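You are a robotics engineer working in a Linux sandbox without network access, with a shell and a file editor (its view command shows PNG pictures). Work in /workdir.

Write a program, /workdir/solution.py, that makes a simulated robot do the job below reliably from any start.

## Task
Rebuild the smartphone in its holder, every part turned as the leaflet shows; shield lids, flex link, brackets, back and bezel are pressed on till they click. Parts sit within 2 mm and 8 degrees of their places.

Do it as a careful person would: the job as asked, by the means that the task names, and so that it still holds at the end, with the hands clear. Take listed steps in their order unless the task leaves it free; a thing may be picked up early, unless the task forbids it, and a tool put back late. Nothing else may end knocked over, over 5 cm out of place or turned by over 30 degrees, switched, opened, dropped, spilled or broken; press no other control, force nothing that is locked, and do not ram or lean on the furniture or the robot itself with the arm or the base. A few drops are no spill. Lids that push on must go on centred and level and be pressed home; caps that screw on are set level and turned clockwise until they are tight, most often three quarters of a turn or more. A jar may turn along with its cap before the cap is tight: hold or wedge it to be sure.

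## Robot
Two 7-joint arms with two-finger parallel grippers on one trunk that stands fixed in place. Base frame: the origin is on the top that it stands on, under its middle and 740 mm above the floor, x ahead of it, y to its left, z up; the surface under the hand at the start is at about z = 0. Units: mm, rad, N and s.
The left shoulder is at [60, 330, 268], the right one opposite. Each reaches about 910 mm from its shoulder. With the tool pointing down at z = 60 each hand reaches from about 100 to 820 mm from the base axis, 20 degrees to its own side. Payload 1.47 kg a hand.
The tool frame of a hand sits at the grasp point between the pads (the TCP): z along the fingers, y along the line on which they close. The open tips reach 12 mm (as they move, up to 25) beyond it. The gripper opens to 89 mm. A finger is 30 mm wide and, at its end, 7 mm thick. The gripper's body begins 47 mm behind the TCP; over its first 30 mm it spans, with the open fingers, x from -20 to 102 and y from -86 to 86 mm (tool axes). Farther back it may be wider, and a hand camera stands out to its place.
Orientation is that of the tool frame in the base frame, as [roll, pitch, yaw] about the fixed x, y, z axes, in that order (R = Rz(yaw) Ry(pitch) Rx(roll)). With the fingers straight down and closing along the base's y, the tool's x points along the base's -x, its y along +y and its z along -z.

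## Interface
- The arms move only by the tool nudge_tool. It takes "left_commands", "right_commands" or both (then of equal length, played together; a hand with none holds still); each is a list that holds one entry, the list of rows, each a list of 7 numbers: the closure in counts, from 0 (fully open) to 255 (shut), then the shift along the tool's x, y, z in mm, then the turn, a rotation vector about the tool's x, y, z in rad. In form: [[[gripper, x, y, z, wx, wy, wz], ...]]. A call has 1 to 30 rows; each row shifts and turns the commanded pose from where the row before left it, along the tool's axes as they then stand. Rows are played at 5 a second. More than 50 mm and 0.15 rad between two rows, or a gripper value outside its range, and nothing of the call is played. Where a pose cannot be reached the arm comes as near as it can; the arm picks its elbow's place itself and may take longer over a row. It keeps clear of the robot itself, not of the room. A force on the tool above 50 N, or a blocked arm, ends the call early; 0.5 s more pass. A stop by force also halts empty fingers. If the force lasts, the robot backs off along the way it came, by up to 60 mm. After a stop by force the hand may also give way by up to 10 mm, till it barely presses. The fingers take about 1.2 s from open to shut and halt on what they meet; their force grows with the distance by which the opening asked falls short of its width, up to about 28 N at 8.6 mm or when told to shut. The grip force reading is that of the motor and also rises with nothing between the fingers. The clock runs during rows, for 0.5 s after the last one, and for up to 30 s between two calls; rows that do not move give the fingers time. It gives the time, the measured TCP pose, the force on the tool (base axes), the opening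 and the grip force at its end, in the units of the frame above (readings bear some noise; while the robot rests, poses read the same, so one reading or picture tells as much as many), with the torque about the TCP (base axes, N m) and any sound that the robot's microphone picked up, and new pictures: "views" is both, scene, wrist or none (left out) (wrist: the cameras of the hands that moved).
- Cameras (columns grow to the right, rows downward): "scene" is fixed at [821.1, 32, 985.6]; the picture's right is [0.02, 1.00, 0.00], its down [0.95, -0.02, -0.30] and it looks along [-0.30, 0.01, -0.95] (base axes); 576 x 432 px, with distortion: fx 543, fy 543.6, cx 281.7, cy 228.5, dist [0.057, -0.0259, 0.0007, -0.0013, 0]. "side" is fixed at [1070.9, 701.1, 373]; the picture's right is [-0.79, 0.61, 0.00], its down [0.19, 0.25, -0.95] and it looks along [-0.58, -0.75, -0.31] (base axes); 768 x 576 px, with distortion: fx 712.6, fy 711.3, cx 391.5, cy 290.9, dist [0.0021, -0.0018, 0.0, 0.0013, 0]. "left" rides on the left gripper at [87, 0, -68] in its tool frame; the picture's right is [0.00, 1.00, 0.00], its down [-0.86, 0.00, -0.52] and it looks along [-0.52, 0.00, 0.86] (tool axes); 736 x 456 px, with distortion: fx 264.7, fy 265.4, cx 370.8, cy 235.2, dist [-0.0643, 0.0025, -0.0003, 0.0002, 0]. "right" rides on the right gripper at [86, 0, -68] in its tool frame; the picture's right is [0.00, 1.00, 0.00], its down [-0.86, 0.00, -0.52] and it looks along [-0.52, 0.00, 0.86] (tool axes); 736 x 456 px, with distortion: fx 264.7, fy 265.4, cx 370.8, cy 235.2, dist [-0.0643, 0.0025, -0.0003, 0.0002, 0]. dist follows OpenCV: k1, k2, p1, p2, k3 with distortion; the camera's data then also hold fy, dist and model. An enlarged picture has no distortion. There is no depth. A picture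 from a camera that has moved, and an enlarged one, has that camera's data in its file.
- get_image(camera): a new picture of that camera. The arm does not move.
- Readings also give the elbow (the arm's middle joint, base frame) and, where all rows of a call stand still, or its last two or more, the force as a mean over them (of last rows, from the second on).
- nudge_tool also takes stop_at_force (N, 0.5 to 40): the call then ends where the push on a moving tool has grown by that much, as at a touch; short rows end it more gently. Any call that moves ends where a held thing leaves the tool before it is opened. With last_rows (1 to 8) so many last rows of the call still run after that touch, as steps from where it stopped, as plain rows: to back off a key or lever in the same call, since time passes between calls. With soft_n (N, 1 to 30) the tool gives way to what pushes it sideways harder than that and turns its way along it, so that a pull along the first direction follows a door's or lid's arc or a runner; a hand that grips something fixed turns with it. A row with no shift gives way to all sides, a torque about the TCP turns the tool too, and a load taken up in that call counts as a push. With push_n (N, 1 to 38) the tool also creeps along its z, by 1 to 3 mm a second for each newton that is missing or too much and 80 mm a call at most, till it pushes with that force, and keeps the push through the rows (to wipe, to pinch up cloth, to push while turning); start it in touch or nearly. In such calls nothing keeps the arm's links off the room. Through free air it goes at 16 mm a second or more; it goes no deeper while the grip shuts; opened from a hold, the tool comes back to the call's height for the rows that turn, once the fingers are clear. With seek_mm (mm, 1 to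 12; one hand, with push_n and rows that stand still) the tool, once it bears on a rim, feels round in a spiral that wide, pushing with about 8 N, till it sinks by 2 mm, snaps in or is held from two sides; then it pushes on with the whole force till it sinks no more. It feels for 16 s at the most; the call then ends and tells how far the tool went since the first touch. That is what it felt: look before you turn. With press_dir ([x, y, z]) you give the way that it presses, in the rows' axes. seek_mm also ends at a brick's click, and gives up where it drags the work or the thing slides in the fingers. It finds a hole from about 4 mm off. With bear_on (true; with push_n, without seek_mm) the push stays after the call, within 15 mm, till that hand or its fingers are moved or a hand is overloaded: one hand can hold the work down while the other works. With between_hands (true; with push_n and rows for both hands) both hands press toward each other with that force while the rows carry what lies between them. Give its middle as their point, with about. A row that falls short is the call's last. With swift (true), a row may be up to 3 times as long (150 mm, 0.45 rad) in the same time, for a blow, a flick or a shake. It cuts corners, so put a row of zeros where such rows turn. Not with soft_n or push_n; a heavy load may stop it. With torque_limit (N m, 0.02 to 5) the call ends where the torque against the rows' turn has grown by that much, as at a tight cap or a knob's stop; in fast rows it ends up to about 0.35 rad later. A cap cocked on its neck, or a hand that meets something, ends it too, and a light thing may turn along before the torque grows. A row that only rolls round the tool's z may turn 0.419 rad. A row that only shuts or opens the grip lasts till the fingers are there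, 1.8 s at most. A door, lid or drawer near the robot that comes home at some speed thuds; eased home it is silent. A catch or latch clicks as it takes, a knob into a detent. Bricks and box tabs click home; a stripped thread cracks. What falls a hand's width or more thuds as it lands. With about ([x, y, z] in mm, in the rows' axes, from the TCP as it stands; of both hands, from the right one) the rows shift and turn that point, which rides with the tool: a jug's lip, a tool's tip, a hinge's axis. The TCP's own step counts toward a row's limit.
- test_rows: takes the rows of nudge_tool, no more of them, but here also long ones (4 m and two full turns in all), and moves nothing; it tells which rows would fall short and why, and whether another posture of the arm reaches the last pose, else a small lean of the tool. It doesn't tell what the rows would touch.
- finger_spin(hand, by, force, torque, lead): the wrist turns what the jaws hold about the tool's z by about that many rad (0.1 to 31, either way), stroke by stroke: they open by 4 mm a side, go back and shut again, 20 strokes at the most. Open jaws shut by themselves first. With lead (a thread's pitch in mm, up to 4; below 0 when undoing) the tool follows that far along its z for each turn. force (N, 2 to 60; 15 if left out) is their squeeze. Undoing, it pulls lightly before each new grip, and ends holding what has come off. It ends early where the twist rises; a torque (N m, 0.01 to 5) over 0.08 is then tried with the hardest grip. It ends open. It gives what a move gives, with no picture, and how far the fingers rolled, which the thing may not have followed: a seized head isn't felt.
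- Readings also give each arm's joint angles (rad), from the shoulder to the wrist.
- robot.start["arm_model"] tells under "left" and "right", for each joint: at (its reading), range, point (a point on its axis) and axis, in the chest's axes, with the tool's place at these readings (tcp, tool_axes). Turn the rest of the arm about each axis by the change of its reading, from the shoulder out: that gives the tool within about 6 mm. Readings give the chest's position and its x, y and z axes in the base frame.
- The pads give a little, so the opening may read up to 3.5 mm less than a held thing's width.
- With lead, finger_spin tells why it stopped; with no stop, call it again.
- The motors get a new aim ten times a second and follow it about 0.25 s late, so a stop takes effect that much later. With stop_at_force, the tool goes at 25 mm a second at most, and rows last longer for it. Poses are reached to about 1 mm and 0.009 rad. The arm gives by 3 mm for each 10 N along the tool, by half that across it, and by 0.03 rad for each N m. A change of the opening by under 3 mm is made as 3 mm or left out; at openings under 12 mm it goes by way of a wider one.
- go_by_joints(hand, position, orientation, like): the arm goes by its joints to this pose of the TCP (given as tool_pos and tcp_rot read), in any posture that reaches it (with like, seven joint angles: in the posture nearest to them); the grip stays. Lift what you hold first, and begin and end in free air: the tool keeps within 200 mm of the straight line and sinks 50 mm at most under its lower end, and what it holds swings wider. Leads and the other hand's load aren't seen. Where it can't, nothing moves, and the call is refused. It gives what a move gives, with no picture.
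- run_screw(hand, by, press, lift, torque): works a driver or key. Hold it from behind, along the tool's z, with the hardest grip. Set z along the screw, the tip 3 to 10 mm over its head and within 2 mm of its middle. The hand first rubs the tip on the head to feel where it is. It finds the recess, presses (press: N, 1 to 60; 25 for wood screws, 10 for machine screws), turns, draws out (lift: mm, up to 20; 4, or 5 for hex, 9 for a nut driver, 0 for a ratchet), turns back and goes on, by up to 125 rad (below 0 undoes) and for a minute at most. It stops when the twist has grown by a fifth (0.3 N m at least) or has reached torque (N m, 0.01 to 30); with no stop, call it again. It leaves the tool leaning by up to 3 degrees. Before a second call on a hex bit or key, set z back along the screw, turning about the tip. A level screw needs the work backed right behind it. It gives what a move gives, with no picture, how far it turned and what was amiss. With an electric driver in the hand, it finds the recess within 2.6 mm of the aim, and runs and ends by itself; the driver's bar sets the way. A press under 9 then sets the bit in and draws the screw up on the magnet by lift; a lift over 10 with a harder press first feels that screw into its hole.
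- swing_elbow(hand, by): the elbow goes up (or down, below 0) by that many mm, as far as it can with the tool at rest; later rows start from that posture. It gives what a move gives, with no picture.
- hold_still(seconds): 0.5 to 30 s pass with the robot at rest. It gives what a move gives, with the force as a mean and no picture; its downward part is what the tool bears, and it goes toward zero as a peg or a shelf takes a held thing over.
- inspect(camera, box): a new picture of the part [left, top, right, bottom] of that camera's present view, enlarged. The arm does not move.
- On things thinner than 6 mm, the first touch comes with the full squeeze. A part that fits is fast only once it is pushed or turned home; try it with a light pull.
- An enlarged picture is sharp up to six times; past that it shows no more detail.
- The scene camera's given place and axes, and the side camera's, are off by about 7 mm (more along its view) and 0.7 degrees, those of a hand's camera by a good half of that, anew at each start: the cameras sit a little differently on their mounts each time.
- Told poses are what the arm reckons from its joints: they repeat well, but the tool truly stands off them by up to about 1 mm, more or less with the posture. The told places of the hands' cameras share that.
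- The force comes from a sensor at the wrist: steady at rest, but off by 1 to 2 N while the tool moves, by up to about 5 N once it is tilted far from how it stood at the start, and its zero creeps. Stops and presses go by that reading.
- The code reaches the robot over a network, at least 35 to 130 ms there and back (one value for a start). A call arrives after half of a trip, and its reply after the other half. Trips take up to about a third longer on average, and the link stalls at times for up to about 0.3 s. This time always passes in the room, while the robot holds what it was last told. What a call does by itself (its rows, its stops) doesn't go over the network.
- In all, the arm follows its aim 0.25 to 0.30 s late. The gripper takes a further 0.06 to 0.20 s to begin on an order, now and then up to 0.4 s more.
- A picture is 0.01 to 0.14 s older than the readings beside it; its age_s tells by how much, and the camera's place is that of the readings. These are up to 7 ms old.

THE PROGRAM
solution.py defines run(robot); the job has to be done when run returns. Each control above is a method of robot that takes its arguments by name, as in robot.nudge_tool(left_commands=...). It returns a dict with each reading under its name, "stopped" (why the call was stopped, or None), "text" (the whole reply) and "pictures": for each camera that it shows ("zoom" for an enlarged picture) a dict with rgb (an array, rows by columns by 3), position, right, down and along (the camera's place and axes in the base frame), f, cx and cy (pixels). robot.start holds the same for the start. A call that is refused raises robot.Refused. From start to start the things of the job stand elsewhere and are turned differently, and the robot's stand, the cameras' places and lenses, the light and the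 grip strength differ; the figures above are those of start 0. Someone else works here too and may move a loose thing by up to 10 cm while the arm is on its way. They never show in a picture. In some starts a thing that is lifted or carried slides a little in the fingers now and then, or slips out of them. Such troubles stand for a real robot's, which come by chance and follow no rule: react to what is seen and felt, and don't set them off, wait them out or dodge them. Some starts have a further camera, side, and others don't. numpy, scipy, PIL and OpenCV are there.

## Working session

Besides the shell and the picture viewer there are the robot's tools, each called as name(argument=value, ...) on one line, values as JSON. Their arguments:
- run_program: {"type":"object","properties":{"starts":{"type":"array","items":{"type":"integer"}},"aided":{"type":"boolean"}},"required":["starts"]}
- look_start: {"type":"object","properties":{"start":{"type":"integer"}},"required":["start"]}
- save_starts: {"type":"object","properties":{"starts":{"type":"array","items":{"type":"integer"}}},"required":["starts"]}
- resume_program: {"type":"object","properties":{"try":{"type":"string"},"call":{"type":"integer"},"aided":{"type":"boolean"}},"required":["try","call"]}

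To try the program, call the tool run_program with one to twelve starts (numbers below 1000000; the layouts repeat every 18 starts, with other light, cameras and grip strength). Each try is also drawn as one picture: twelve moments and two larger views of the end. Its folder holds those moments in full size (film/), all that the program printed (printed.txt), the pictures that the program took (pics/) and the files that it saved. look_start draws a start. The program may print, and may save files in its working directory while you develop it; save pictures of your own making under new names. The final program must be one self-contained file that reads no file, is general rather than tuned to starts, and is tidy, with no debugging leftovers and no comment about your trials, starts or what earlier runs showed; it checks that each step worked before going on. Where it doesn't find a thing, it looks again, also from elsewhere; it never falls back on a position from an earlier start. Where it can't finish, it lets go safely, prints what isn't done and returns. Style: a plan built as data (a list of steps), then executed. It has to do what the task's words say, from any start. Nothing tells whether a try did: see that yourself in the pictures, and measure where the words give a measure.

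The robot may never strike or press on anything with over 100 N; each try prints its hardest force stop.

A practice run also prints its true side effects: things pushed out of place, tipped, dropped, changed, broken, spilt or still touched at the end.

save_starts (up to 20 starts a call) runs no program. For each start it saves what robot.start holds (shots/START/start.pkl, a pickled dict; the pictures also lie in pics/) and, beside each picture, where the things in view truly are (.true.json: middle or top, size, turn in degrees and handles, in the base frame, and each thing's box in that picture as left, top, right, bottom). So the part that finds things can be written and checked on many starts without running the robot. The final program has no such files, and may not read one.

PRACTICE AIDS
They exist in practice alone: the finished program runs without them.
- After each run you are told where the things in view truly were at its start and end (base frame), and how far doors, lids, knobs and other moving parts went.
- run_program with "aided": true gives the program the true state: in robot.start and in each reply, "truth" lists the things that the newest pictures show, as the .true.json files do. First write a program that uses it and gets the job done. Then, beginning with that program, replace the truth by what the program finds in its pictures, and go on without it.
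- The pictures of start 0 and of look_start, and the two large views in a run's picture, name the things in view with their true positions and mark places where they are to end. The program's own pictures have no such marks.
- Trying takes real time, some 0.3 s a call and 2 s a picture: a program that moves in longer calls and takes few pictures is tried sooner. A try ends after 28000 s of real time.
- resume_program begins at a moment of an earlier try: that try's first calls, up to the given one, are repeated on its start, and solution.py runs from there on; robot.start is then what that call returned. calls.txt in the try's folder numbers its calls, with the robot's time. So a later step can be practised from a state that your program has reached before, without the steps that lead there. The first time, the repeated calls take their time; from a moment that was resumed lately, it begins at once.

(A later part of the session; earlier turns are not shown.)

```bash
cd /workdir && cat src/f_grasp.py src/g_bench.py
```

```text
# ---------------------------------------------------------------- choosing grasps and strokes

PICK_GAP, RELEASE_GAP, SQUEEZE = 5.0, 3.0, 2.0
SHOVES = (16, 45, 90)
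STEP_SCATTER = 0.25


@dataclass
class Grasp:
    """How the hand holds a part: the tool's pose in the part's axes, and where the part is then taken."""
    tool: Pose
    body: Box
    width: float
    cost: float
    gap: float = PICK_GAP
    spare: float = 0.6      # how much higher the fingers may stay
    seat: Pose = None       # None: the part is only set aside
    lift: float = 0.0       # how far above its seat the fingers come to rest on something
    floor: float = 0.0      # how far above its seat they have to stay, lest they upset a neighbour
    tips: bool = False      # the hand tips over as it sets it aside

    def soles(self, tool):
        return tool(finger_soles(self.width, self.gap))

    def sweeps(self, tool, points):
        """Which of the points lie under the open fingers."""
        x, y, _ = np.abs(tool.inv(points)).T
        return (x < 17.5) & (y > self.width / 2 - 1) & (y < (self.width + self.gap) / 2 + 8.5)


def seat_grasps(part, depth, blocks, tippy):
    """The grasps on a part that lies flat, rated by how far the fingers let it go in (frame axes)."""
    for body, side in itertools.product(part.bodies, part.sides):
        width = (body.h, body.w)[side % 2]
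        for offset in np.arange(-10.5, 11, 1.5) if width + PICK_GAP < FULL_WIDTH else ():
            tool = upright(body.x, body.y, body.z1 - depth + tip_length(width), side * np.pi / 2)
            tool = tool @ Pose((offset, 0, 0))
            soles = tool(finger_soles(width, RELEASE_GAP))
            for seat in part.seats():
                lift = max(0.0, -headroom(seat(soles), blocks, 0.3))
                floor = 1.2 - headroom(seat(soles), tippy, 0.3)
                height = max(lift, floor, part.rim - 1.4)
                room = min((b.distance(seat(soles) + height * Z).min() for b in tippy), default=np.inf)
                cost = 0.003 * offset ** 2 + height + max(0, 2 - room)
                yield Grasp(tool, body, width, cost, seat=seat, lift=lift, floor=floor)


def closing_ways(part, pose, bearing):
    """Ways to close the fingers on a part: the direction, the width that they may end at, and a cost if it is unusual.

    A small part may also be taken across its corners, at turns counted from bearing.
    """
    size, level = np.ptp(part.solid, axis=0), np.flatnonzero(np.abs(pose.R[2]) < 0.6)
    for k, sign in itertools.product(level, SIGNS):
        yield sign * pose.R[:, k], size[k], 0.7 * (1 - k not in part.sides)
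    for yaw in () if part.large else bearing + np.arange(24) * np.pi / 12:
        yield turn(yaw * Z) @ Y, size[level].min(), 1.5


def rough_grasps(part, depth, pose, bearing):
    """The grasps that bring a part, however it lies, to a bare place and a step nearer to lying flat.

    A part on its side or back is best taken at the fingers' corner, so that the tipped hand can set it down.
    """
    points, up = pose(part.solid), pose.R[:, 2]
    for body, (axis, least, unusual) in itertools.product(part.bodies, closing_ways(part, pose, bearing)):
        box = body.placed(pose)
        tool = upright(*box.pose.p[:2], 0, np.arctan2(-axis[0], axis[1]))
        (x, y, _), z = tool.inv(points).T, points[:, 2]
        reach = max(12, np.ptp(tool.inv(box.corners())[:, 0]) / 2 - 8)
        holds = [(offset, False, unusual + 3 * (pose.tilt > 0.87)) for offset in np.linspace(-reach, reach, 17)]
        if not (unusual or -2.6 < np.arctan2(up @ tool.R[:, 0], up[2]) < 0.87):
            cost = (up[2] < -0.5) * (least < max(body.w, body.h)) + max(0, tool.inv(pose.p)[0] / 10)
            holds += [(offset, True, cost) for offset in (10, 11.5)]
        for offset, tips, cost in holds:
            ends = np.sort(y[np.abs(x - offset) < 18])[[0, -1]]
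            extent, skin = np.ptp(ends), 0.7 + np.ptp(z) * abs(axis[2])
            faces = [z[(np.abs(x - offset) < 14.5) & (np.abs(y - end) < skin)] for end in ends]
            if all(map(len, faces)) and extent + PICK_GAP < FULL_WIDTH - 2:
                top, width = min(map(max, faces)), min(least, extent)
                deep = max(depth, 0.6 * (top - min(map(min, faces))))
                grip = tool.moved((top - deep + tip_length(width)) * Z) @ Pose((offset, ends.mean(), 0))
                cost += 3 * abs(axis[2]) + 0.6 * (offset / reach) ** 2 + 2 * max(0, 2.5 - top + z.min())
                yield Grasp(pose.inv @ grip, body, width, cost, extent - width + PICK_GAP,
                            spare=deep - min(part.depth, 3.5) + 0.6, tips=tips)


class Surroundings:
    """What stands round a loose part: known things, whatever else a view shows, and where the fingers have failed."""

    def __init__(self, sighting, view, bench, others, failed):
        self.part, self.leaflet, self.bearing = sighting.part, bench.arm.leaflet, bench.frame.yaw
        self.blocks = bench.built(bench.frame) + others
        self.plan = Plan(view, sighting.middle, self.part.shape.radius + 45, 0.5)
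        self.clutter = self.plan.clutter(self.part.shape.bounds(sighting.pose)) * (not bench.on_holder(sighting.middle))
        self.suspects = [(points, self.plan.sample(self.clutter, points) + 0.02) for points in failed]

    def hindrance(self, points, spare=0.0):
        """A cost for bringing the points down to where they are."""
        lowest_points = points[points[:, 2] < points[:, 2].min() + 1]
        return (2 * max(0, -headroom(points, self.blocks, 1.2) - spare)
                + min(1.5, 60 * self.plan.sample(self.clutter, lowest_points).mean())
                + max(0, 4 - self.leaflet.distance(points).min()))

    def rate(self, grasp, pose):
        tool = pose @ grasp.tool
        return grasp.cost + self.hindrance(grasp.soles(tool), grasp.spare) + sum(
            min(4, 8 * np.average(grasp.sweeps(tool, points), weights=odds)) for points, odds in self.suspects)

    def shoves(self, pose):
        """Strokes of the shut fingers that push the part to where it is easier to take: cost, start and end."""
        part, level = self.part, pose.R[:, np.argmin(np.abs(pose.R[2]))]
        points = pose(part.solid)
        for side, length in itertools.product(range(4), SHOVES if part.large else SHOVES[:1]):
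            tool = upright(*pose(part.shape.middle)[:2], tip_length(0), np.arctan2(level[1], level[0]) + side * np.pi / 2)
            way, local, steps = -length * tool.R[:, 1], tool.inv(points), np.linspace(0, 1, 2 + length // 10)
            path = np.vstack([points + t * way + 1.5 * Z for t in steps[1:]])
            outcome = length / 60 + min(10, 2 * max(0, -headroom(path, self.blocks, -1.2))) + min(
                (self.rate(grasp, pose.moved(way)) for grasp in rough_grasps(part, part.depth, pose.moved(way), self.bearing)),
                default=4)
            near = points[local[:, 1] > local[:, 1].max() - 3, 2]
            for share in np.linspace(-1, 1, 9):
                start = tool @ Pose((share * (np.ptp(local[:, 0]) / 2 + 10), local[:, 1].max() + TIP_THICKNESS + 2.5, 0))
                soles = np.vstack([start.moved(t * way)(finger_soles(0)) for t in steps])
                lift = max(points[:, 2].min() + 1, 0.7 - headroom(soles, self.blocks, 0.7))
                start = start.moved(lift * Z)
                cost = outcome + self.hindrance(start(finger_soles(0)), 1) + 3 * max(0, 2 + lift - near.max()) + share ** 2
                cost += sum(4 * np.average(np.abs(start.inv(soles)[:, :2] / (16, 7)).max(1) < 1, weights=odds)
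                            for soles, odds in self.suspects)
                yield cost, start, start.moved(way)


def presses_on(top, blocks):
    """Poses of the shut fingers on the spot top, each with the room that is left over other things."""
    for side in range(4):
        for offset in (0, -4, 4, -8, 8):
            tool = upright(top[0], top[1], top[2] + tip_length(0), side * np.pi / 2) @ Pose((offset, 0, 0))
            yield tool, min(headroom(tool(finger_soles(0)), blocks, 0.7), 0.8) - 0.02 * abs(offset)


def strokes_on(part, pose, blocks):
    """Sideways strokes of the shut fingers that push a part back over its seat: merit, start and end (frame axes)."""
    seat = min(part.seats(), key=partial(part.misfit, pose))
    for box, side in itertools.product(part.bodies, range(4)):
        tool = seat @ upright(box.x, box.y, tip_length(0), side * np.pi / 2)
        corners = pose([(box.x + i * box.w / 2, box.y + j * box.h / 2, box.z1) for i in SIGNS for j in SIGNS])
        reach, half = tool.inv(corners)[:, 1], (box.h, box.w)[side % 2] / 2
        overhang, edge = reach.max() - half, corners[np.argsort(reach)[2:], 2].mean() - seat.p[2]
        for offset in np.arange(-12, 12.1, 3):
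            end = tool @ Pose((offset, half + TIP_THICKNESS, 0))
            start = end @ Pose((0, max(overhang, 0) + 2, 0))
            soles = np.vstack([each(finger_soles(0)) for each in (start, end)])
            lift = max(edge - 4.5, 0.3 - headroom(soles, blocks, 0.3))
            need = np.clip(overhang, 0, 2) + 0.1 * overhang + edge - box.z1
            merit = need + np.interp(edge - lift, (0.3, 1, 3.5), (-3, 0, 0.8)) - 0.02 * abs(offset)
            yield merit, start.moved(lift * Z), end.moved(lift * Z)


def best_step(tool, held, goal, part):
    """The step that is likely to bring a held part nearest to its goal, as a shift and a turn.

    The arm moves by whole millimetres, and not exactly; a lean by half degrees makes up the fractions.
    """
    corners = part.corners()
    level = np.round(rotvec_of(goal.R @ (tool @ held).R.T) / ANGLE_STEP)
    steps = []
    for lean in itertools.product(range(-3, 4), range(-3, 4), range(-1, 2)):
        rotvec = (level + lean) * ANGLE_STEP
        pose = tool.moved(0, rotvec) @ held
        for shift in np.round(goal.p - pose.p) * np.array([(1, 1, 1), (0, 0, 1)]):
            errors = goal.inv(pose(corners) + shift) - corners
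            error = np.hypot(np.abs(errors[:, :2]).max(), STEP_SCATTER * shift[:2].any())
            steps.append((error + 0.15 * np.ptp(errors[:, 2]) + 0.03 * rotvec.any(), shift, rotvec))
    return min(steps, key=lambda step: step[0])[1:]


# ---------------------------------------------------------------- the bench: arms, leaflet and holder

STATIONS = (110, -110, 330, -330, 550, -550)
OTHER_STATIONS = (10, 220, -220, 440, -440)
NEAR, FAR, STRIP = 270, 730, 110


class Bench:
    """Knows where the holder stands and what is in it. One arm works at a time, and the other is parked."""

    def __init__(self, robot):
        self.arms = [Arm(robot, side) for side in ("left", "right")]
        self.arm, self.parked = self.arms[0], set()
        self.frames, self.seated = {}, []

    @property
    def frame(self):
        """The frame's pose, as the working arm has it."""
        return self.frames[self.arm]

    @property
    def mat(self):
        return self.frame.p[2] - FRAME_HEIGHT

    @property
    def riders(self):
        return [(part.shape, Pose(part.seat)) for part in self.seated]

    @property
    def other(self):
        return next(arm for arm in self.arms if arm is not self.arm)

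    @property
    def tippy(self):
        return [part.shape.bounds(Pose(part.seat)) for part in self.seated if part.tippy]

    def built(self, frame=Pose(), without=None):
        return FRAME.blocks(frame) + [b for part in self.seated if part is not without
                                      for b in part.shape.blocks(frame @ Pose(part.seat))]

    def on_holder(self, place, margin=0):
        return np.all(np.abs(self.frame.inv(place)[:2]) < FRAME.size[:2] / 2 + margin)

    def has_seated(self, sighting):
        """Whether what was seen is in truth a part in its seat."""
        return any(np.linalg.norm(sighting.middle - self.frame(part.seat + part.shape.middle)) < 3 for part in self.seated)

    def use(self, arm):
        for other in self.arms:
            if other is not arm:
                self.park(other)
        self.parked.discard(arm)
        self.arm = arm
        return arm

    def easiest(self, options):
        """The cost, arm and choice of the best of the options, each a cost, the tool poses it needs and a choice."""
        winner = np.inf, None, None
        for cost, tools, choice in sorted(options, key=lambda option: option[0]):
            for arm in self.arms:
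                total = cost + 0.2 * (arm is not self.arm)
                for tool in tools:
                    total += arm.strain(tool) if total < winner[0] else 0
                if total < winner[0]:
                    winner = total, arm, choice
        return winner

    def arm_for(self, y):
        """The working arm if that line of the table suits it, else the other."""
        return self.use(self.arm if y * self.arm.sign > -60 else self.other)

    def park(self, arm):
        if arm not in self.parked:
            arm.travel(upright(360, 480 * arm.sign, 360, np.pi + 0.4 * arm.sign))
            self.parked.add(arm)

    def overview(self, y, reach):
        """A picture of the strip of table across y, from high above."""
        arm = self.arm
        arm.set_opening(FULL_WIDTH)
        arm.face(np.array([(NEAR + FAR) / 2, y, 0]), np.pi + arm.sign * np.pi / 2 * np.array(SIGNS), 300, 0, -0.33)
        return arm.look([(x, y + s * reach, 0) for x in (NEAR, FAR) for s in SIGNS], 0)

    def find_leaflet(self):
        """Learn where the leaflet stands, which the arms have to keep clear of."""
        arm = self.arm
        for x, y, z in ((330, 130, 450), (380, 220, 480), (380, 150, 400)):
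            arm.travel(upright(x, y, z, np.pi, 0.25))
            view = arm.look([(250, side, height) for side in (-400, 600) for height in (0, 300)])
            sheet, score = find_sheet(view)
            log('leaflet', fmt(sheet), round(score, 2)); keep('leaf', view, P=sheet)  # DEV
            if score > 0.5:
                for each in self.arms:
                    each.leaflet = block(sheet, (-210, -155, -8), (210, 148.5, 0))
                return
        raise Setback("the leaflet was not found")

    def find_holder(self):
        arm = self.use(self.arm)
        for y in arm.sign * np.array([80, -120, 280, 0]):
            plan = Plan(self.overview(y, 200), ((NEAR + FAR) / 2, y, FRAME_HEIGHT + 4), (280, 240), 1.6)
            guess = plan.search(HOLDER, [flat(*plan.middle, yaw) for yaw in spread(2 * np.pi, 0.04)], 1)[0][1]
            arm.face(guess.p, arm.outward(guess.p) + np.array([0, -1, 1]), 230, 0.1)
            view = arm.look_at(FRAME, guess, 25)
            frame, score = max((find_frame_near(view, guess.moved(0, yaw * Z), self.riders) for yaw in (0, np.pi)),
                               key=lambda item: item[1])
            log('holder', fmt(guess), fmt(frame), round(score, 2)); keep('holder', view, F=frame)  # DEV
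            if score > 0.65:
                self.frames = self.frames or dict.fromkeys(self.arms, flat(*guess.p, frame.yaw))
                return self.note_frame(frame)
        raise Setback("the holder was not found")

    def note_frame(self, seen):
        """The holder is loose: follow its slide over the mat."""
        slide = flat(*seen.p[:2], 0, seen.yaw) @ flat(*self.frame.p[:2], 0, self.frame.yaw).inv
        self.frames = {arm: slide @ frame for arm, frame in self.frames.items()}

    def sight_frame(self, view, blocks=()):
        """The frame's exact pose in a close view, or None where the holder has gone."""
        def fitted(start):
            return fit([view], FRAME, start, (1, 1, 0.06, 0.001, 0.001, 0.003), (9, 5, 2.5, 1.5), blocks, self.riders)

        frame, score = fitted(self.frame)
        if score < 0.7:
            starts = (self.frame @ flat(x, y, 0) for x in (-1.5, 0, 1.5) for y in (-1.5, 0, 1.5))
            frame, score = max(map(fitted, starts), key=lambda item: item[1])
        if apart(frame.p, self.frame.p) > 0.8:
            frame, score = fitted(Pose((*frame.p[:2], self.frame.p[2]), frame.R))
        log('   frame', frame.p - self.frame.p, round(np.degrees(wrap(frame.yaw - self.frame.yaw)), 2), round(score, 2))  # DEV
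        if score < 0.5:
            keep('noframe', view, F=frame)  # DEV
            return None
        self.note_frame(frame)
        return frame

    def tied(self, view, blocks=()):
        """The view in the frame's axes, or None where the holder has gone."""
        frame = self.sight_frame(view, blocks)
        return frame and view.relative_to(frame)

    def examine(self, part=None):
        """Views of a part's seat, or of the whole frame, from aslant and from straight above (frame axes)."""
        arm = self.use(self.arm)
        shape, seat = (part or BACK).shape, Pose((part or BACK).seat)
        arm.set_opening(FULL_WIDTH)
        for _ in range(2):
            place, views = self.frame @ seat, []
            yaws = heading(arm.aim) + np.array([0, 1, -1, 2]) * np.pi / 2 if part else place.yaw + np.array([0, np.pi])
            for slant in (0.55, 0):
                arm.face(place(shape.middle), yaws, 140 + shape.radius / 3, slant)
                views.append(self.tied(arm.look_at(shape, place, 35 - shape.radius / 4), shape.blocks(place) if part else ()))
                if views[-1]: keep('after' if part else 'review', views[-1], part=(part or BACK).name, P=seat)  # DEV
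            if all(views):
                return views
            self.find_holder()
        raise Setback("the holder keeps moving")

    def sight_seat(self, views, part):
        """How far a part is from its seat, as the views have it; infinite where it does not show there."""
        blocks, found = self.built(without=part), []
        for shift in (0 * Z, *(2 * sign * axis + Z for axis in (X, Y) for sign in SIGNS)):
            seen, score = fit(views, part.shape, Pose(part.seat + shift), (1, 1, 1, 0.1, 0.1, 0.1), (9, 5, 3, 2, 1.5), blocks)
            found.append((score * colour_score(views, part.shape, seen, blocks) ** 0.7 - 0.08 * shift.any(), seen))
        score, seen = max(found, key=lambda item: item[0])
        log('  seat', part.name, fmt(Pose(part.seat).inv @ seen), round(part.offset(seen), 2), round(score, 2))  # DEV
        return part.offset(seen) if score > 0.35 else np.inf

    def displaced(self):
        """The parts that lie loose and uncovered in the frame and have left their seats."""
        views = self.examine()
        loose = [part for part in self.seated if not part.clicks and views[-1].sees(
            part.corners() + part.seat + part.shape.size[2] * Z, self.built(without=part)).mean() > 0.6]
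        return [part for part in loose if self.sight_seat(views, part) > 1.15]

    def calibrate(self, side):
        """Learn where a hand's camera sits by looking at the frame from all round, and where its tips end."""
        arm = self.use(next(arm for arm in self.arms if arm.side == side))
        stations = [(-2.4, 0.3, 0.55, 170), (-1.9, 0, 0.7, 135), (-1.3, -0.35, -0.1, 150), (-0.6, 0, 0.25, 230),
                    (0.1, 0, 0.7, 130), (0.7, 0.3, 0.55, 190), (1.3, -0.35, -0.1, 150), (2.2, 0, 0.7, 135)]
        arm.set_opening(FULL_WIDTH)
        edges = []
        for wrist, pitch, slant, distance in stations:
            tools = (arm.viewpoint(self.frame.p, arm.outward(self.frame.p) + wrist, distance, s, pitch)
                     for s in (slant, slant - 0.3, slant + 0.3))
            tool = next((tool for tool in tools if arm.strain(tool) < 2.5), None)
            if tool:
                arm.travel(tool)
                view = arm.look_at(FRAME, self.frame)
                seen, score = find_frame_near(view, self.frame)
                log('  cal view', seen.p - self.frame.p, round(score, 2))  # DEV
                if score > 0.7 and apart(seen.p, self.frame.p) < 18:
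                    edges.append(find_edges(view, FRAME, seen, 1.5))
        if len(edges) < 5:
            self.find_holder()
            raise Setback(f"the {side} camera saw too little of the frame")
        self.frames[arm] = solve_camera(arm, self.frame, edges)
        log('cal', fmt(self.frame), arm.camera.p, arm.zoom, len(edges))  # DEV

    def gauge_tips(self):
        """Touch the frame, to learn where the finger tips are in the camera's pictures."""
        arm = self.arm
        arm.set_opening(0)
        arm.travel(min((self.frame @ upright(14, -14, tip_length(0) + 4, k * np.pi / 2) for k in (1, 3)), key=arm.strain))
        touched = arm.feel(7, stride=1)
        frame = self.sight_frame(arm.look_at(FRAME, self.frame))
        tips = arm.pose((0, 0, tip_length(0)))
        arm.set_opening(10)
        arm.rise(20)
        if not (touched and frame):
            self.find_holder()
            raise Setback("the finger tips missed the frame")
        arm.tip_error = frame.inv(tips)[2]
        log('tip error', arm.tip_error)  # DEV
```

```bash
cd /workdir && cat src/i_job.py src/j_plan.py
```

```text
# ---------------------------------------------------------------- fitting a part

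ATTEMPTS = 24
HARDEST_PRESS = 40.0
GIVE, SIDE_GIVE, SAG = 0.3, 0.15, 0.025      # mm for each N: the arm along and across the tool, and the holder
TIPPING, LANE = (1.25, 1.42, 1.6), 28.0


class Fitter:
    """Brings one part from wherever it lies into its seat."""

    def __init__(self, bench, stock, part):
        self.bench, self.stock, self.part = bench, stock, part
        self.held, self.failed, self.depth = None, [], part.depth
        self.moves = self.shoves = self.doubts = self.pushes = self.presses = self.upsets = 0

    @property
    def arm(self):
        return self.bench.arm

    @property
    def stuck(self):
        """Whether the part has to come off the holder, so that what lies under it can be checked."""
        return self.upsets >= 3

    def run(self):
        """Tells whether the part is home; if not, it lies clear of the holder."""
        bench, stock, part = self.bench, self.stock, self.part
        trouble, wary = "it would not lie flat", 0
        for arm in bench.arms:
            arm.heard = False
        for _ in range(ATTEMPTS):
            try:
                if wary:
                    self.let_go()
                log('==', part.name, snap(self))  # DEV
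                found = stock.seek(part, wary)
                if not found:
                    trouble = "it was not found"
                    break
                if self.stuck and not bench.on_holder(found[0].middle):
                    return False
                if self.advance(*found):
                    self.upsets += 1
                    self.settle()
                    stock.forget(part)
                    bench.seated.append(part)
                    return True
                wary = 0
            except Setback as setback:
                trouble, wary = setback, wary + 1
                log('SETBACK', setback)  # DEV
        raise Setback(trouble)

    def advance(self, sighting, views):
        """Do what brings the part a step further; tells whether it should now be at its seat."""
        part, pose = self.part, self.on_frame(sighting, views)
        offset = part.offset(pose)
        if offset < 1.0 + 0.3 * part.clicks and self.doubts < 2:
            self.doubts += 1
            return True
        if offset < 8 and self.pushes < 4 and (self.failed or not (part.tall or self.stuck)):
            self.push_home(pose)
            return True
        if offset >= 8 and part.clicks and self.bench.on_holder(sighting.middle, -10):
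            self.upsets += 3
        choice = self.choose(sighting, views[0])
        if not isinstance(choice, Grasp):
            self.shove(sighting, *choice)
            return False
        self.take(sighting, choice)
        if not choice.seat:
            self.set_aside(choice.tips)
            return False
        self.put_in(choice)
        return True

    def on_frame(self, sighting, views):
        """The part's pose in the frame's axes; if it lies on the frame, it is measured against that anew."""
        bench, shape = self.bench, self.part.shape
        if bench.on_holder(sighting.middle, -20):
            views = [bench.tied(view, shape.blocks(sighting.pose)) for view in views]
            if all(views):
                pose, _ = fit(views, shape, bench.frame.inv @ sighting.pose, (1, 1, 1, 0.1, 0.1, 0.1), blocks=bench.built())
                sighting.pose = bench.frame @ pose
                log('  on frame', fmt(Pose(self.part.seat).inv @ pose), round(_, 2))  # DEV
        return bench.frame.inv @ sighting.pose

    def let_go(self):
        """After a setback: set down what the hand still holds, and get clear."""
        arm = self.arm
        if arm.holding:
            self.set_aside()
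        else:
            arm.grip(min(FULL_WIDTH, arm.width + 4))
            arm.go(raised(arm.aim))

    def choose(self, sighting, view):
        """Pick the arm, and a grasp for the seat if the part lies well, else one for a bare place or a shove."""
        bench, part, pose = self.bench, self.part, sighting.pose
        around = Surroundings(sighting, view, bench, self.stock.blocks(part), self.failed)
        grasps = rough_grasps(part, self.depth, pose, bench.frame.yaw)
        options = [bench.easiest((around.rate(g, pose), [pose @ g.tool], g) for g in grasps)]
        if options[0][0] > 4.5:
            options.append(bench.easiest((cost + 2.5 + self.shoves, stroke, stroke) for cost, *stroke in around.shoves(pose)))
        if pose.tilt < 0.07 and not self.stuck:
            grasps = [*seat_grasps(part, self.depth, bench.built(), bench.tippy)]
            detour = min(g.cost for g in grasps) + 1.0 + 2 * self.moves + 3 * part.large
            options.append(bench.easiest(
                (around.rate(g, pose) - detour, [pose @ g.tool, bench.frame @ g.seat @ g.tool], g) for g in grasps))
        cost, arm, choice = min(options, key=lambda option: option[0])
        if cost > HOPELESS + 4 * len(self.failed) * isinstance(choice, Grasp):
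            log(' hopeless', [round(float(o[0]), 2) for o in options])  # DEV
            raise Setback("the fingers cannot get at it")
        log(' choose', arm.side, 'costs', [round(float(o[0]), 2) for o in options], *((round(choice.cost, 2), 'w', choice.width, 'tool', fmt(choice.tool), 'seat', bool(choice.seat), 'lift', round(choice.lift, 2), round(choice.floor, 2), 'tips', choice.tips) if isinstance(choice, Grasp) else ('SHOVE', fmt(choice[0]), choice[1].p)))  # DEV
        keep('clutter', view, part=part.name, P=pose, G=pose @ choice.tool if isinstance(choice, Grasp) else choice[0], w=getattr(choice, 'width', 0), chart=np.packbits(around.clutter > 0), n=around.clutter.shape)  # DEV
        bench.use(arm)
        return choice

    def note_failure(self, soles, why):
        self.failed.append(soles)
        raise Setback(why)

    def shove(self, sighting, start, end):
        """Push the part away from what keeps the fingers off it."""
        arm, way = self.arm, end.p - start.p
        self.shoves += 1
        arm.set_opening(0)
        arm.travel(start.moved(22 * Z), start)
        wanted = start.p[2] - tip_length(0)
        if arm.feel(arm.tip_height - wanted, stride=1):
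            if arm.tip_height > wanted + 1.5:
                self.note_failure(arm.pose(finger_soles(0)), "the fingers met something")
            arm.rise(1)
        low = arm.aim
        arm.go(low.moved(way), stride=2, stop_at_force=4)
        log('  shoved', arm.pose.p - low.p, round(arm.tip_height - wanted, 2), arm.reply['stopped'])  # DEV
        self.stock.expect(self.part, sighting.pose.moved(arm.aim.p - low.p - 2.5 * unit(way)))
        back = arm.aim.moved(-3 * unit(way))
        arm.go(back, raised(back))

    def refit(self, pose, within, margin=12):
        """Look at the part, which should be at the pose's height and within that far of it."""
        shape, view = self.part.shape, self.arm.look_at(self.part.shape, pose, margin)
        blocks = self.bench.built(self.bench.frame) if self.bench.on_holder(pose.p) else []
        starts = pose, search_near(view, shape, pose, within, max(0.4, shape.radius / 60))[1]
        seen, score = max((fit([view], shape, start, (1, 1, 0.02, 0.003, 0.003, 0.05), blocks=blocks) for start in starts),
                          key=lambda item: item[1])
        keep('refit', view, part=self.part.name, P=seen)  # DEV
        log('  refit', seen.p - pose.p, round(score, 2))  # DEV
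        if score * colour_score([view], shape, seen, blocks) ** 0.7 < 0.35:
            raise Setback("it is no longer there")
        return seen

    def reach_round(self, pose, grasp):
        """Bring the open fingers down beside the part, gauging their height by touch; gives the part's pose."""
        arm, bench, shape = self.arm, self.bench, self.part.shape
        arm.set_opening(min(FULL_WIDTH, grasp.width + grasp.gap))
        tool = pose @ grasp.tool
        arm.travel(tool.moved(max(20, shape.bounds(pose).corners()[:, 2].max() - lowest(tool) + 15) * Z), tool)
        pose = self.refit(pose, 5)
        tool = pose @ grasp.tool
        bottom, top = np.sort(shape.bounds(pose).corners()[:, 2])[[0, -1]]
        arm.go(tool.moved((top + 8 - lowest(tool)) * Z))
        if bottom > bench.mat + 18 or (pose.tilt > 0.07 and (self.part.large or bench.on_holder(pose.p, 5))):
            arm.feel(arm.tip_height - tool.p[2] + tip_length(arm.width), stride=1)
        else:
            stand = STAND_HEIGHT * (abs(bottom - STAND_HEIGHT - bench.mat) < 2)
            touched = arm.feel(arm.tip_height - bottom + stand + 2)
            error = min((arm.tip_height + height - bottom for height in (0, stand)), key=abs)
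            if touched and -3 < error < (1.3 if grasp.seat else 0):
                pose = pose.moved(error * Z)
            log('  touch', touched, round(error, 2), arm.read('force'))  # DEV
        wanted = (pose @ grasp.tool).p[2] - tip_length(arm.width)
        if arm.tip_height > max(wanted + grasp.spare + min(0.6, 0.15 * len(self.failed)), bottom + 1):
            log('  above wanted', round(arm.tip_height - wanted, 2))  # DEV
            self.note_failure(grasp.soles(arm.pose), "the fingers met something")
        for step in range(3):
            if abs(wanted - arm.tip_height) < 0.5 or (not step and arm.tip_height > wanted):
                break
            arm.rise(np.round(wanted - arm.tip_height))
        log('  depth error', round(wanted - arm.tip_height, 2))  # DEV
        return pose

    def take(self, sighting, grasp):
        """Pick the part up, and note its pose in the tool's axes."""
        arm, part = self.arm, self.part
        self.stock.doubted.append(sighting.middle)
        pose = self.reach_round(sighting.pose, grasp)
        if grasp.seat:
            pose = self.refit(pose, 1.5)
        self.held, soles = arm.pose.inv @ pose, grasp.soles(arm.pose)
        arm.grip(grasp.width - SQUEEZE)
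        log('  shut', arm.width, arm.read('grip_force'), arm.read('force'))  # DEV
        if self.bench.on_holder(pose.p) and arm.width > grasp.width + grasp.gap - PICK_GAP + 1.5:
            arm.grip(grasp.width + grasp.gap)
            self.note_failure(soles, "the fingers caught something else")
        if not (arm.holding and arm.rise(10) and arm.holding):
            self.failed += [soles] * (self.depth > part.depth)
            self.depth = min(self.depth + 0.5, part.depth + 1)
            raise Setback("the fingers lost it")
        self.stock.take(Sighting(part, pose, sighting.score))
        self.failed, self.doubts, self.pushes = [], 0, 0
        if grasp.seat:
            if abs(arm.width - grasp.width) > 0.7:
                raise Setback("it sits askew in the fingers")
            grip = Pose((grasp.body.x, grasp.body.y, 0))
            squared = turn(-wrap(self.held.yaw, np.pi / 2) * Z) @ self.held.R
            self.held = Pose((self.held @ grip).p * (1, 0, 1), squared) @ grip.inv
            self.sight_held(arm.look_at(part.shape, arm.pose @ self.held), first=True)

    def sight_held(self, view, first=False):
        """Measure the held part's pose, or check it. To the camera, a sag looks much like a slide along the fingers."""
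        shape, pose, reaches = self.part.shape, view.tool @ self.held, (14, 7, 3, 2, 1.5)
        seen, score = fit([view], shape, pose, (1, 1, 1 if self.part is BACK else 0.05, 0.02, 0.02, 0.02), reaches)
        changed = score < 0.3 or np.linalg.norm(seen.p - pose.p) > (1.0 if first else 0.6)
        log('  held', view.tool.R.T @ (seen.p - pose.p), np.degrees(rotvec_of(seen.R @ pose.R.T)), round(score, 2), self.arm.width)  # DEV
        if changed:
            sagged = (fit([view], shape, pose.moved(-sag * Z), (0.15, 0.15, 1, 0.03, 0.03, 0.02), reaches) for sag in (1, 2, 3))
            seen, score = max((*sagged, (seen, score - 0.05)), key=lambda item: item[1])
            log('  SLID', view.tool.R.T @ (seen.p - pose.p), np.degrees(rotvec_of(seen.R @ pose.R.T)), round(score, 2))  # DEV
        keep('held', view, part=self.part.name, P=seen)  # DEV
        if score < 0.3 or apart(seen.p, pose.p) > 2.5 or seen.tilt > pose.tilt + 0.1:
            raise Setback("it slid in the fingers")
        if first or changed:
            self.held = view.tool.inv @ seen

    def carry(self, goal, low):
        """Travel with the part; if it falls on the way, it is expected near the hand."""
        arm = self.arm
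        try:
            arm.travel(goal, low)
        finally:
            if not arm.holding:
                self.stock.expect_near(self.part, (arm.pose @ self.held).p)
        if not arm.holding:
            raise Setback("it slipped out of the fingers")

    def stance(self, yaw, pitch, place):
        """The tool pose in which the held part, or else the hand, touches down at a place."""
        shape, tool = self.part.shape, upright(0, 0, 0, yaw, -pitch)
        bottom = min(lowest(tool), shape.bounds(tool @ self.held).corners()[:, 2].min())
        return tool.moved((*(place - (tool @ self.held)(shape.middle))[:2], place[2] - bottom))

    def on_edge(self, tool):
        """Whether the held part would not fall face up by itself."""
        return (tool @ self.held).R[2, 2] < 0.5

    def resting_poses(self, tips):
        """The tool poses in which the held part may be set down, roughly the best first, each after its cost."""
        arm, stand, held = self.arm, self.stock.stands.get(self.part), upright(0, 0, 0, 0) @ self.held
        if stand and held.tilt < 0.3 and abs(wrap(held.yaw, np.pi / 2)) < 0.05:
            for yaw in stand.yaw - held.yaw + np.pi * np.arange(2):
                yield -1, self.stance(yaw, 0, stand.p)
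        for pitch in TIPPING if tips else (0,):
            trial = self.stance(0, pitch, 0 * Z)
            lane = LANE * (tips and self.on_edge(trial))
            if pitch <= min(TIPPING) or (lane and lowest(trial) > 1):
                places = self.stock.bare_places(self.part, arm.pose.p, lane)
                for cost, place in places[:30] + places[30::10]:
                    for wrist in (0, 0.5, -0.5, 1, -1, 1.5, -1.5):
                        tool = self.stance(arm.outward(place) + wrist, pitch, np.array([*place[:2], self.bench.mat]))
                        yield cost + 4 * (max(TIPPING) - pitch), tool.moved(lane * unit(tool.R[:, 2] * (1, 1, 0)))

    def set_aside(self, tips=False):
        """Set the held part down on its stand or on a bare place of the mat, with the hand tipped over if need be.

        A part that is left on its edge is let go on the move, so that it tumbles onto its underside.
        """
        arm, bench, part = self.arm, self.bench, self.part
        things = bench.built(bench.frame) + self.stock.blocks(part)
        things += [Block(Pose(place), np.full(3, 8)) for place, _ in self.stock.spots]
        best = np.inf, None
        for cost, tool in self.resting_poses(tips):
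            if cost < best[0]:
                sweep = -3.5 * LANE * unit(tool.R[:, 2] * (1, 1, 0)) * (tips and self.on_edge(tool))
                hand = np.vstack([tool(HAND[:, :3]) + t * sweep for t in (0, 0.5, 1)])
                cost += max(0, 6 - min(np.min(thing.distance(hand) - np.tile(HAND[:, 3], 3)) for thing in things))
                if cost < best[0]:
                    cost += max(arm.strain(tool), arm.strain(tool.moved(sweep)) if sweep.any() else 0)
                    best = min(best, (cost, (tool, sweep)), key=lambda item: item[0])
        if not best[1]:
            raise Setback("there is no bare place for it")
        tool, sweep = best[1]
        log(' aside', round(best[0], 2), fmt(tool), sweep)  # DEV
        self.moves += 1
        self.carry(tool.moved(8 * Z), tool)
        touched = arm.feel(16)
        log('  down', touched, arm.pose.p - tool.p, arm.read('force'), arm.read('joint angles'))  # DEV
        pose, opening = arm.pose @ self.held, min(FULL_WIDTH, arm.width + 6)
        if sweep.any():
            arm.rise(2)
            arm.play([arm.aim.moved(t * sweep / 4) for t in range(1, 5)], openings=(arm.opening, arm.opening, opening + 4))
            log('  swept', arm.reply['stopped'])  # DEV
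        arm.grip(opening)
        if tips:
            self.stock.expect_near(part, pose(part.shape.middle) + sweep / 2)
        else:
            self.stock.expect(part, pose)
        arm.go(raised(arm.aim))

    def sight_goal(self, grasp, check=False):
        """The seat's exact pose in a new picture, or None where the holder has gone."""
        arm, bench, part, base = self.arm, self.bench, self.part, self.part.base
        view = arm.look_at(part.shape, arm.pose @ self.held, 30)
        if check:
            self.sight_held(view)
        blocks = part.shape.blocks(arm.pose @ self.held)
        frame = bench.sight_frame(view, blocks)
        if frame and base:
            seen, score = fit([view], base.shape, frame @ Pose(base.seat), (0.3, 0.3, 0.02, 0.001, 0.001, 0.01),
                              (3, 2, 1.5), blocks + bench.built(frame, base))
            log('     base', fmt((frame @ Pose(base.seat)).inv @ seen), round(score, 2))  # DEV
            frame = seen @ Pose(base.seat).inv if score > 0.5 else frame
        if frame and check: keep('seat', view, part=part.name, P=arm.pose @ self.held, F=frame)  # DEV
        return frame and frame @ grasp.seat

    def over_seat(self, grasp, hover):
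        """Carry the part over its seat; gives the seat's exact pose."""
        arm, bench = self.arm, self.bench
        for _ in range(2):
            tool = bench.frame @ grasp.seat @ self.held.inv
            self.carry(tool.moved((hover + 5) * Z), tool)
            seat = self.sight_goal(grasp, check=True)
            if seat:
                return seat
            bench.use(bench.other)
            try:
                bench.find_holder()
            finally:
                bench.use(arm)
        raise Setback("the holder keeps moving")

    def steer(self, grasp, seat, hover, tolerance):
        """Bring the held part exactly over its seat, by sight for the last bit; gives the seat's pose."""
        arm, part = self.arm, self.part
        for step in range(12):
            goal = seat.moved(hover * Z)
            if part.misfit(arm.pose @ self.held, goal) < 0.6 and abs((arm.pose @ self.held).p[2] - goal.p[2]) < 1:
                seat = self.sight_goal(grasp) or seat
                log('     resight', goal.inv(seat.moved(hover * Z).p))  # DEV
                goal = seat.moved(hover * Z)
            misfit = part.misfit(arm.pose @ self.held, goal)
            shift, rotvec = best_step(arm.pose, self.held, goal, part)
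            log('     steer', round(misfit, 2), shift, np.round(rotvec / ANGLE_STEP), arm.read('joint angles') if misfit > 1 else '')  # DEV
            if not arm.holding or not shift[2] and (misfit < tolerance + 0.015 * step or not np.any([shift, rotvec])):
                break
            arm.play([arm.aim.moved(shift, rotvec)], still=2, stop_at_force=4)
        return seat

    def put_in(self, grasp):
        """Lower the part into its seat as far as the fingers allow, and let it go."""
        arm, part = self.arm, self.part
        clear = max(part.rim, grasp.lift)
        hover = grasp.floor if grasp.floor > clear else clear + 1.5
        seat = self.over_seat(grasp, hover)
        self.stock.expect(part, seat)
        for attempt in range(5):
            tolerance = 0.15 + 0.04 * attempt
            seat = self.steer(grasp, seat, hover, tolerance)
            free, pose = arm.read("force")[2], arm.pose @ self.held
            log('  steered', fmt(seat.inv @ pose))  # DEV
            if part.misfit(pose, seat) > 0.6 and arm.holding:
                continue
            for _ in range(int(np.clip(hover - grasp.floor + 0.5, 0, 7))):
                arm.rise(-1)
                pose = arm.pose @ self.held
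                if arm.read("force")[2] - free > 1.5 or not arm.holding:
                    break
            log('     down', (seat.inv @ pose).p, round(part.misfit(pose, seat), 2), round(arm.read("force")[2] - free, 1))  # DEV
            if (seat.inv @ pose).p[2] < part.rim - 0.9 or not arm.holding:
                break
            seat = self.sight_goal(grasp) or seat
            log('     seen', (seat.inv @ pose).p, round(part.misfit(pose, seat), 2))  # DEV
            if part.misfit(pose, seat) < tolerance + 0.15 or attempt == 4:
                break
            arm.rise(2)
        arm.grip(grasp.width + RELEASE_GAP)
        arm.rise(25)

    def check(self):
        """See that the part is at its seat; gives how far off it is."""
        offset = self.bench.sight_seat(self.bench.examine(self.part), self.part)
        if offset > 2.6:
            raise Setback("it is not at its seat")
        return offset

    def push_home(self, pose):
        """Push a part that lies on the rim of its seat from the side, till it drops in."""
        arm, bench, part = self.arm, self.bench, self.part
        self.pushes += 1
        self.stock.expect(part, bench.frame @ Pose(part.seat))
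        strokes = sorted(strokes_on(part, pose, bench.built()), key=lambda stroke: -stroke[0])[:12]
        merit, start, end = max(strokes, key=lambda stroke: stroke[0] - 0.3 * arm.strain(bench.frame @ stroke[1]))
        arm.set_opening(0)
        arm.travel((bench.frame @ start).moved(12 * Z), bench.frame @ start)
        frame = bench.sight_frame(arm.look_at(FRAME, bench.frame), part.shape.blocks(bench.frame @ pose))
        if not frame:
            raise Setback("the holder has moved")
        start, end = frame @ start, frame @ end
        drop = np.floor(arm.tip_height - start.p[2] + tip_length(0))
        log('  push', fmt(Pose(part.seat).inv @ pose), round(merit, 2), fmt(frame.inv @ start), round(arm.tip_height - drop - frame.p[2], 2))  # DEV
        if arm.feel(drop, stride=1):
            raise Setback("the fingers met something")
        low, ahead, free = arm.aim, unit(end.p - start.p), arm.read("force")
        for _ in range(20):
            if (arm.pose.p - end.p) @ ahead > 0.2 * self.pushes or np.linalg.norm(arm.read("force") - free) > 6:
                break
            arm.go(arm.aim.moved(ahead), still=2)
            log('  pushed', round((arm.pose.p - end.p) @ ahead, 2), arm.read('force') - free, arm.reply['stopped'])  # DEV
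        arm.go(low, low.moved(28 * Z), still=0)

    def press(self, spot):
        """Press with the shut fingers, ever harder if the part is to click; gives its height over its seat.

        The arm bends sideways under the load, so each step also gives way to the sideways force.
        """
        arm, part, frame = self.arm, self.part, self.bench.frame
        top = np.add(part.seat, (*spot, part.top))
        options = sorted(presses_on(top, self.bench.built()), key=lambda option: -option[1])[:8]
        tool = frame @ max(options, key=lambda option: option[1] - 0.3 * arm.strain(frame @ option[0]))[0]
        arm.set_opening(0)
        arm.travel(tool.moved(7 * Z), tool)
        free = arm.read("force")
        arm.feel(10, stride=1)
        start, highest = arm.aim, 1.95 + 0.2 * self.presses if part.clicks else 2.8
        self.presses += 1
        for steps_left in range(14 if part.clicks else 1, -1, -1):
            force = arm.read("force") - free
            height = frame.inv((*arm.pose.p[:2], arm.tip_height))[2] - top[2] + SAG * force[2]
            step = min(2.0, GIVE * ((HARDEST_PRESS if part.clicks else 7) - force[2]))
            if start is arm.aim: log('     touch', round(height, 2), force)  # DEV
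            if arm.heard or height > highest + 0.6 * (arm.aim is not start) or step < 0.5 or not steps_left:
                break
            arm.play([arm.aim.moved((*(1.5 * SIDE_GIVE * force[:2]), -step))], still=2)
        log('     press', round(height, 2), force, arm.heard, arm.reply['stopped'] or '')  # DEV
        arm.go(start, start.moved(25 * Z), still=0)
        return height

    def settle(self):
        """Make sure that the part is home: by its click if it has one, else by sight."""
        offset = self.check()
        if self.part.clicks:
            heights = [self.press(spot) for spot in self.part.spots if not self.arm.heard]
            home = self.arm.heard or (self.doubts and max(heights) < 0.35)
        else:
            if 1.0 < offset < 1.9:
                self.press((0, 0))
                offset = self.check()
            home = offset < 1.0 + 0.3 * self.doubts
        if not home:
            raise Setback("it did not go home")


# ---------------------------------------------------------------- the plan

def make_plan(bench, stock):
    """The job as a list of steps: what each achieves, how often it is tried, and its action with the arguments."""
    def fit_part(part):
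        for _ in range(3):
            if Fitter(bench, stock, part).run():
                return
            review()
        raise Setback("it does not go into its seat")

    def review():
        displaced = bench.displaced()
        for part in displaced:
            bench.seated.remove(part)
            stock.expect(part, bench.frame @ Pose(part.seat))
        for part in displaced:
            fit_part(part)

    plan = [("find the leaflet", 1, bench.find_leaflet), ("find the holder", 2, bench.find_holder)]
    for arm in bench.arms:
        plan += [(f"gauge the {arm.side} camera", 3, bench.calibrate, arm.side),
                 (f"gauge the {arm.side} finger tips", 3, bench.gauge_tips)]
        plan += [("survey the table", 2, stock.survey, y) for y in STATIONS if y * arm.sign > 0]
    for panel in LEAFLET:
        plan += [(f"fit the {part.name}", 1, fit_part, part) for part in panel]
        if BACK not in panel and BEZEL not in panel:
            plan.append(("check the parts in the frame", 1, review))
    return plan


def carry_out(step):
    """Gives what went wrong at the last try, or None when the step is done."""
    _, tries, action, *arguments = step
    trouble = None
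    for _ in range(tries):
        try:
            return action(*arguments)
        except Setback as setback:
            trouble = setback
            log('STEP SETBACK', setback)  # DEV
    return trouble


def withdraw(bench):
    """Set down whatever a hand holds, and park both."""
    for arm in sorted(bench.arms, key=lambda each: each is not bench.arm):
        if arm.holding:
            arm.feel(arm.tip_height + 2)
            arm.grip(arm.width + 6)
        try:
            bench.park(arm)
        except Setback:
            arm.rise(100)


def run(robot):
    bench = Bench(robot)
    plan = make_plan(bench, Stock(bench))
    for number, step in enumerate(plan):
        trouble = carry_out(step)
        if trouble:
            print(f"Could not {step[0]}: {trouble}.")
            print("Not done:", "; ".join(dict.fromkeys(later[0] for later in plan[number:])))
            break
    else:
        print("The phone is rebuilt.")
    withdraw(bench)
```

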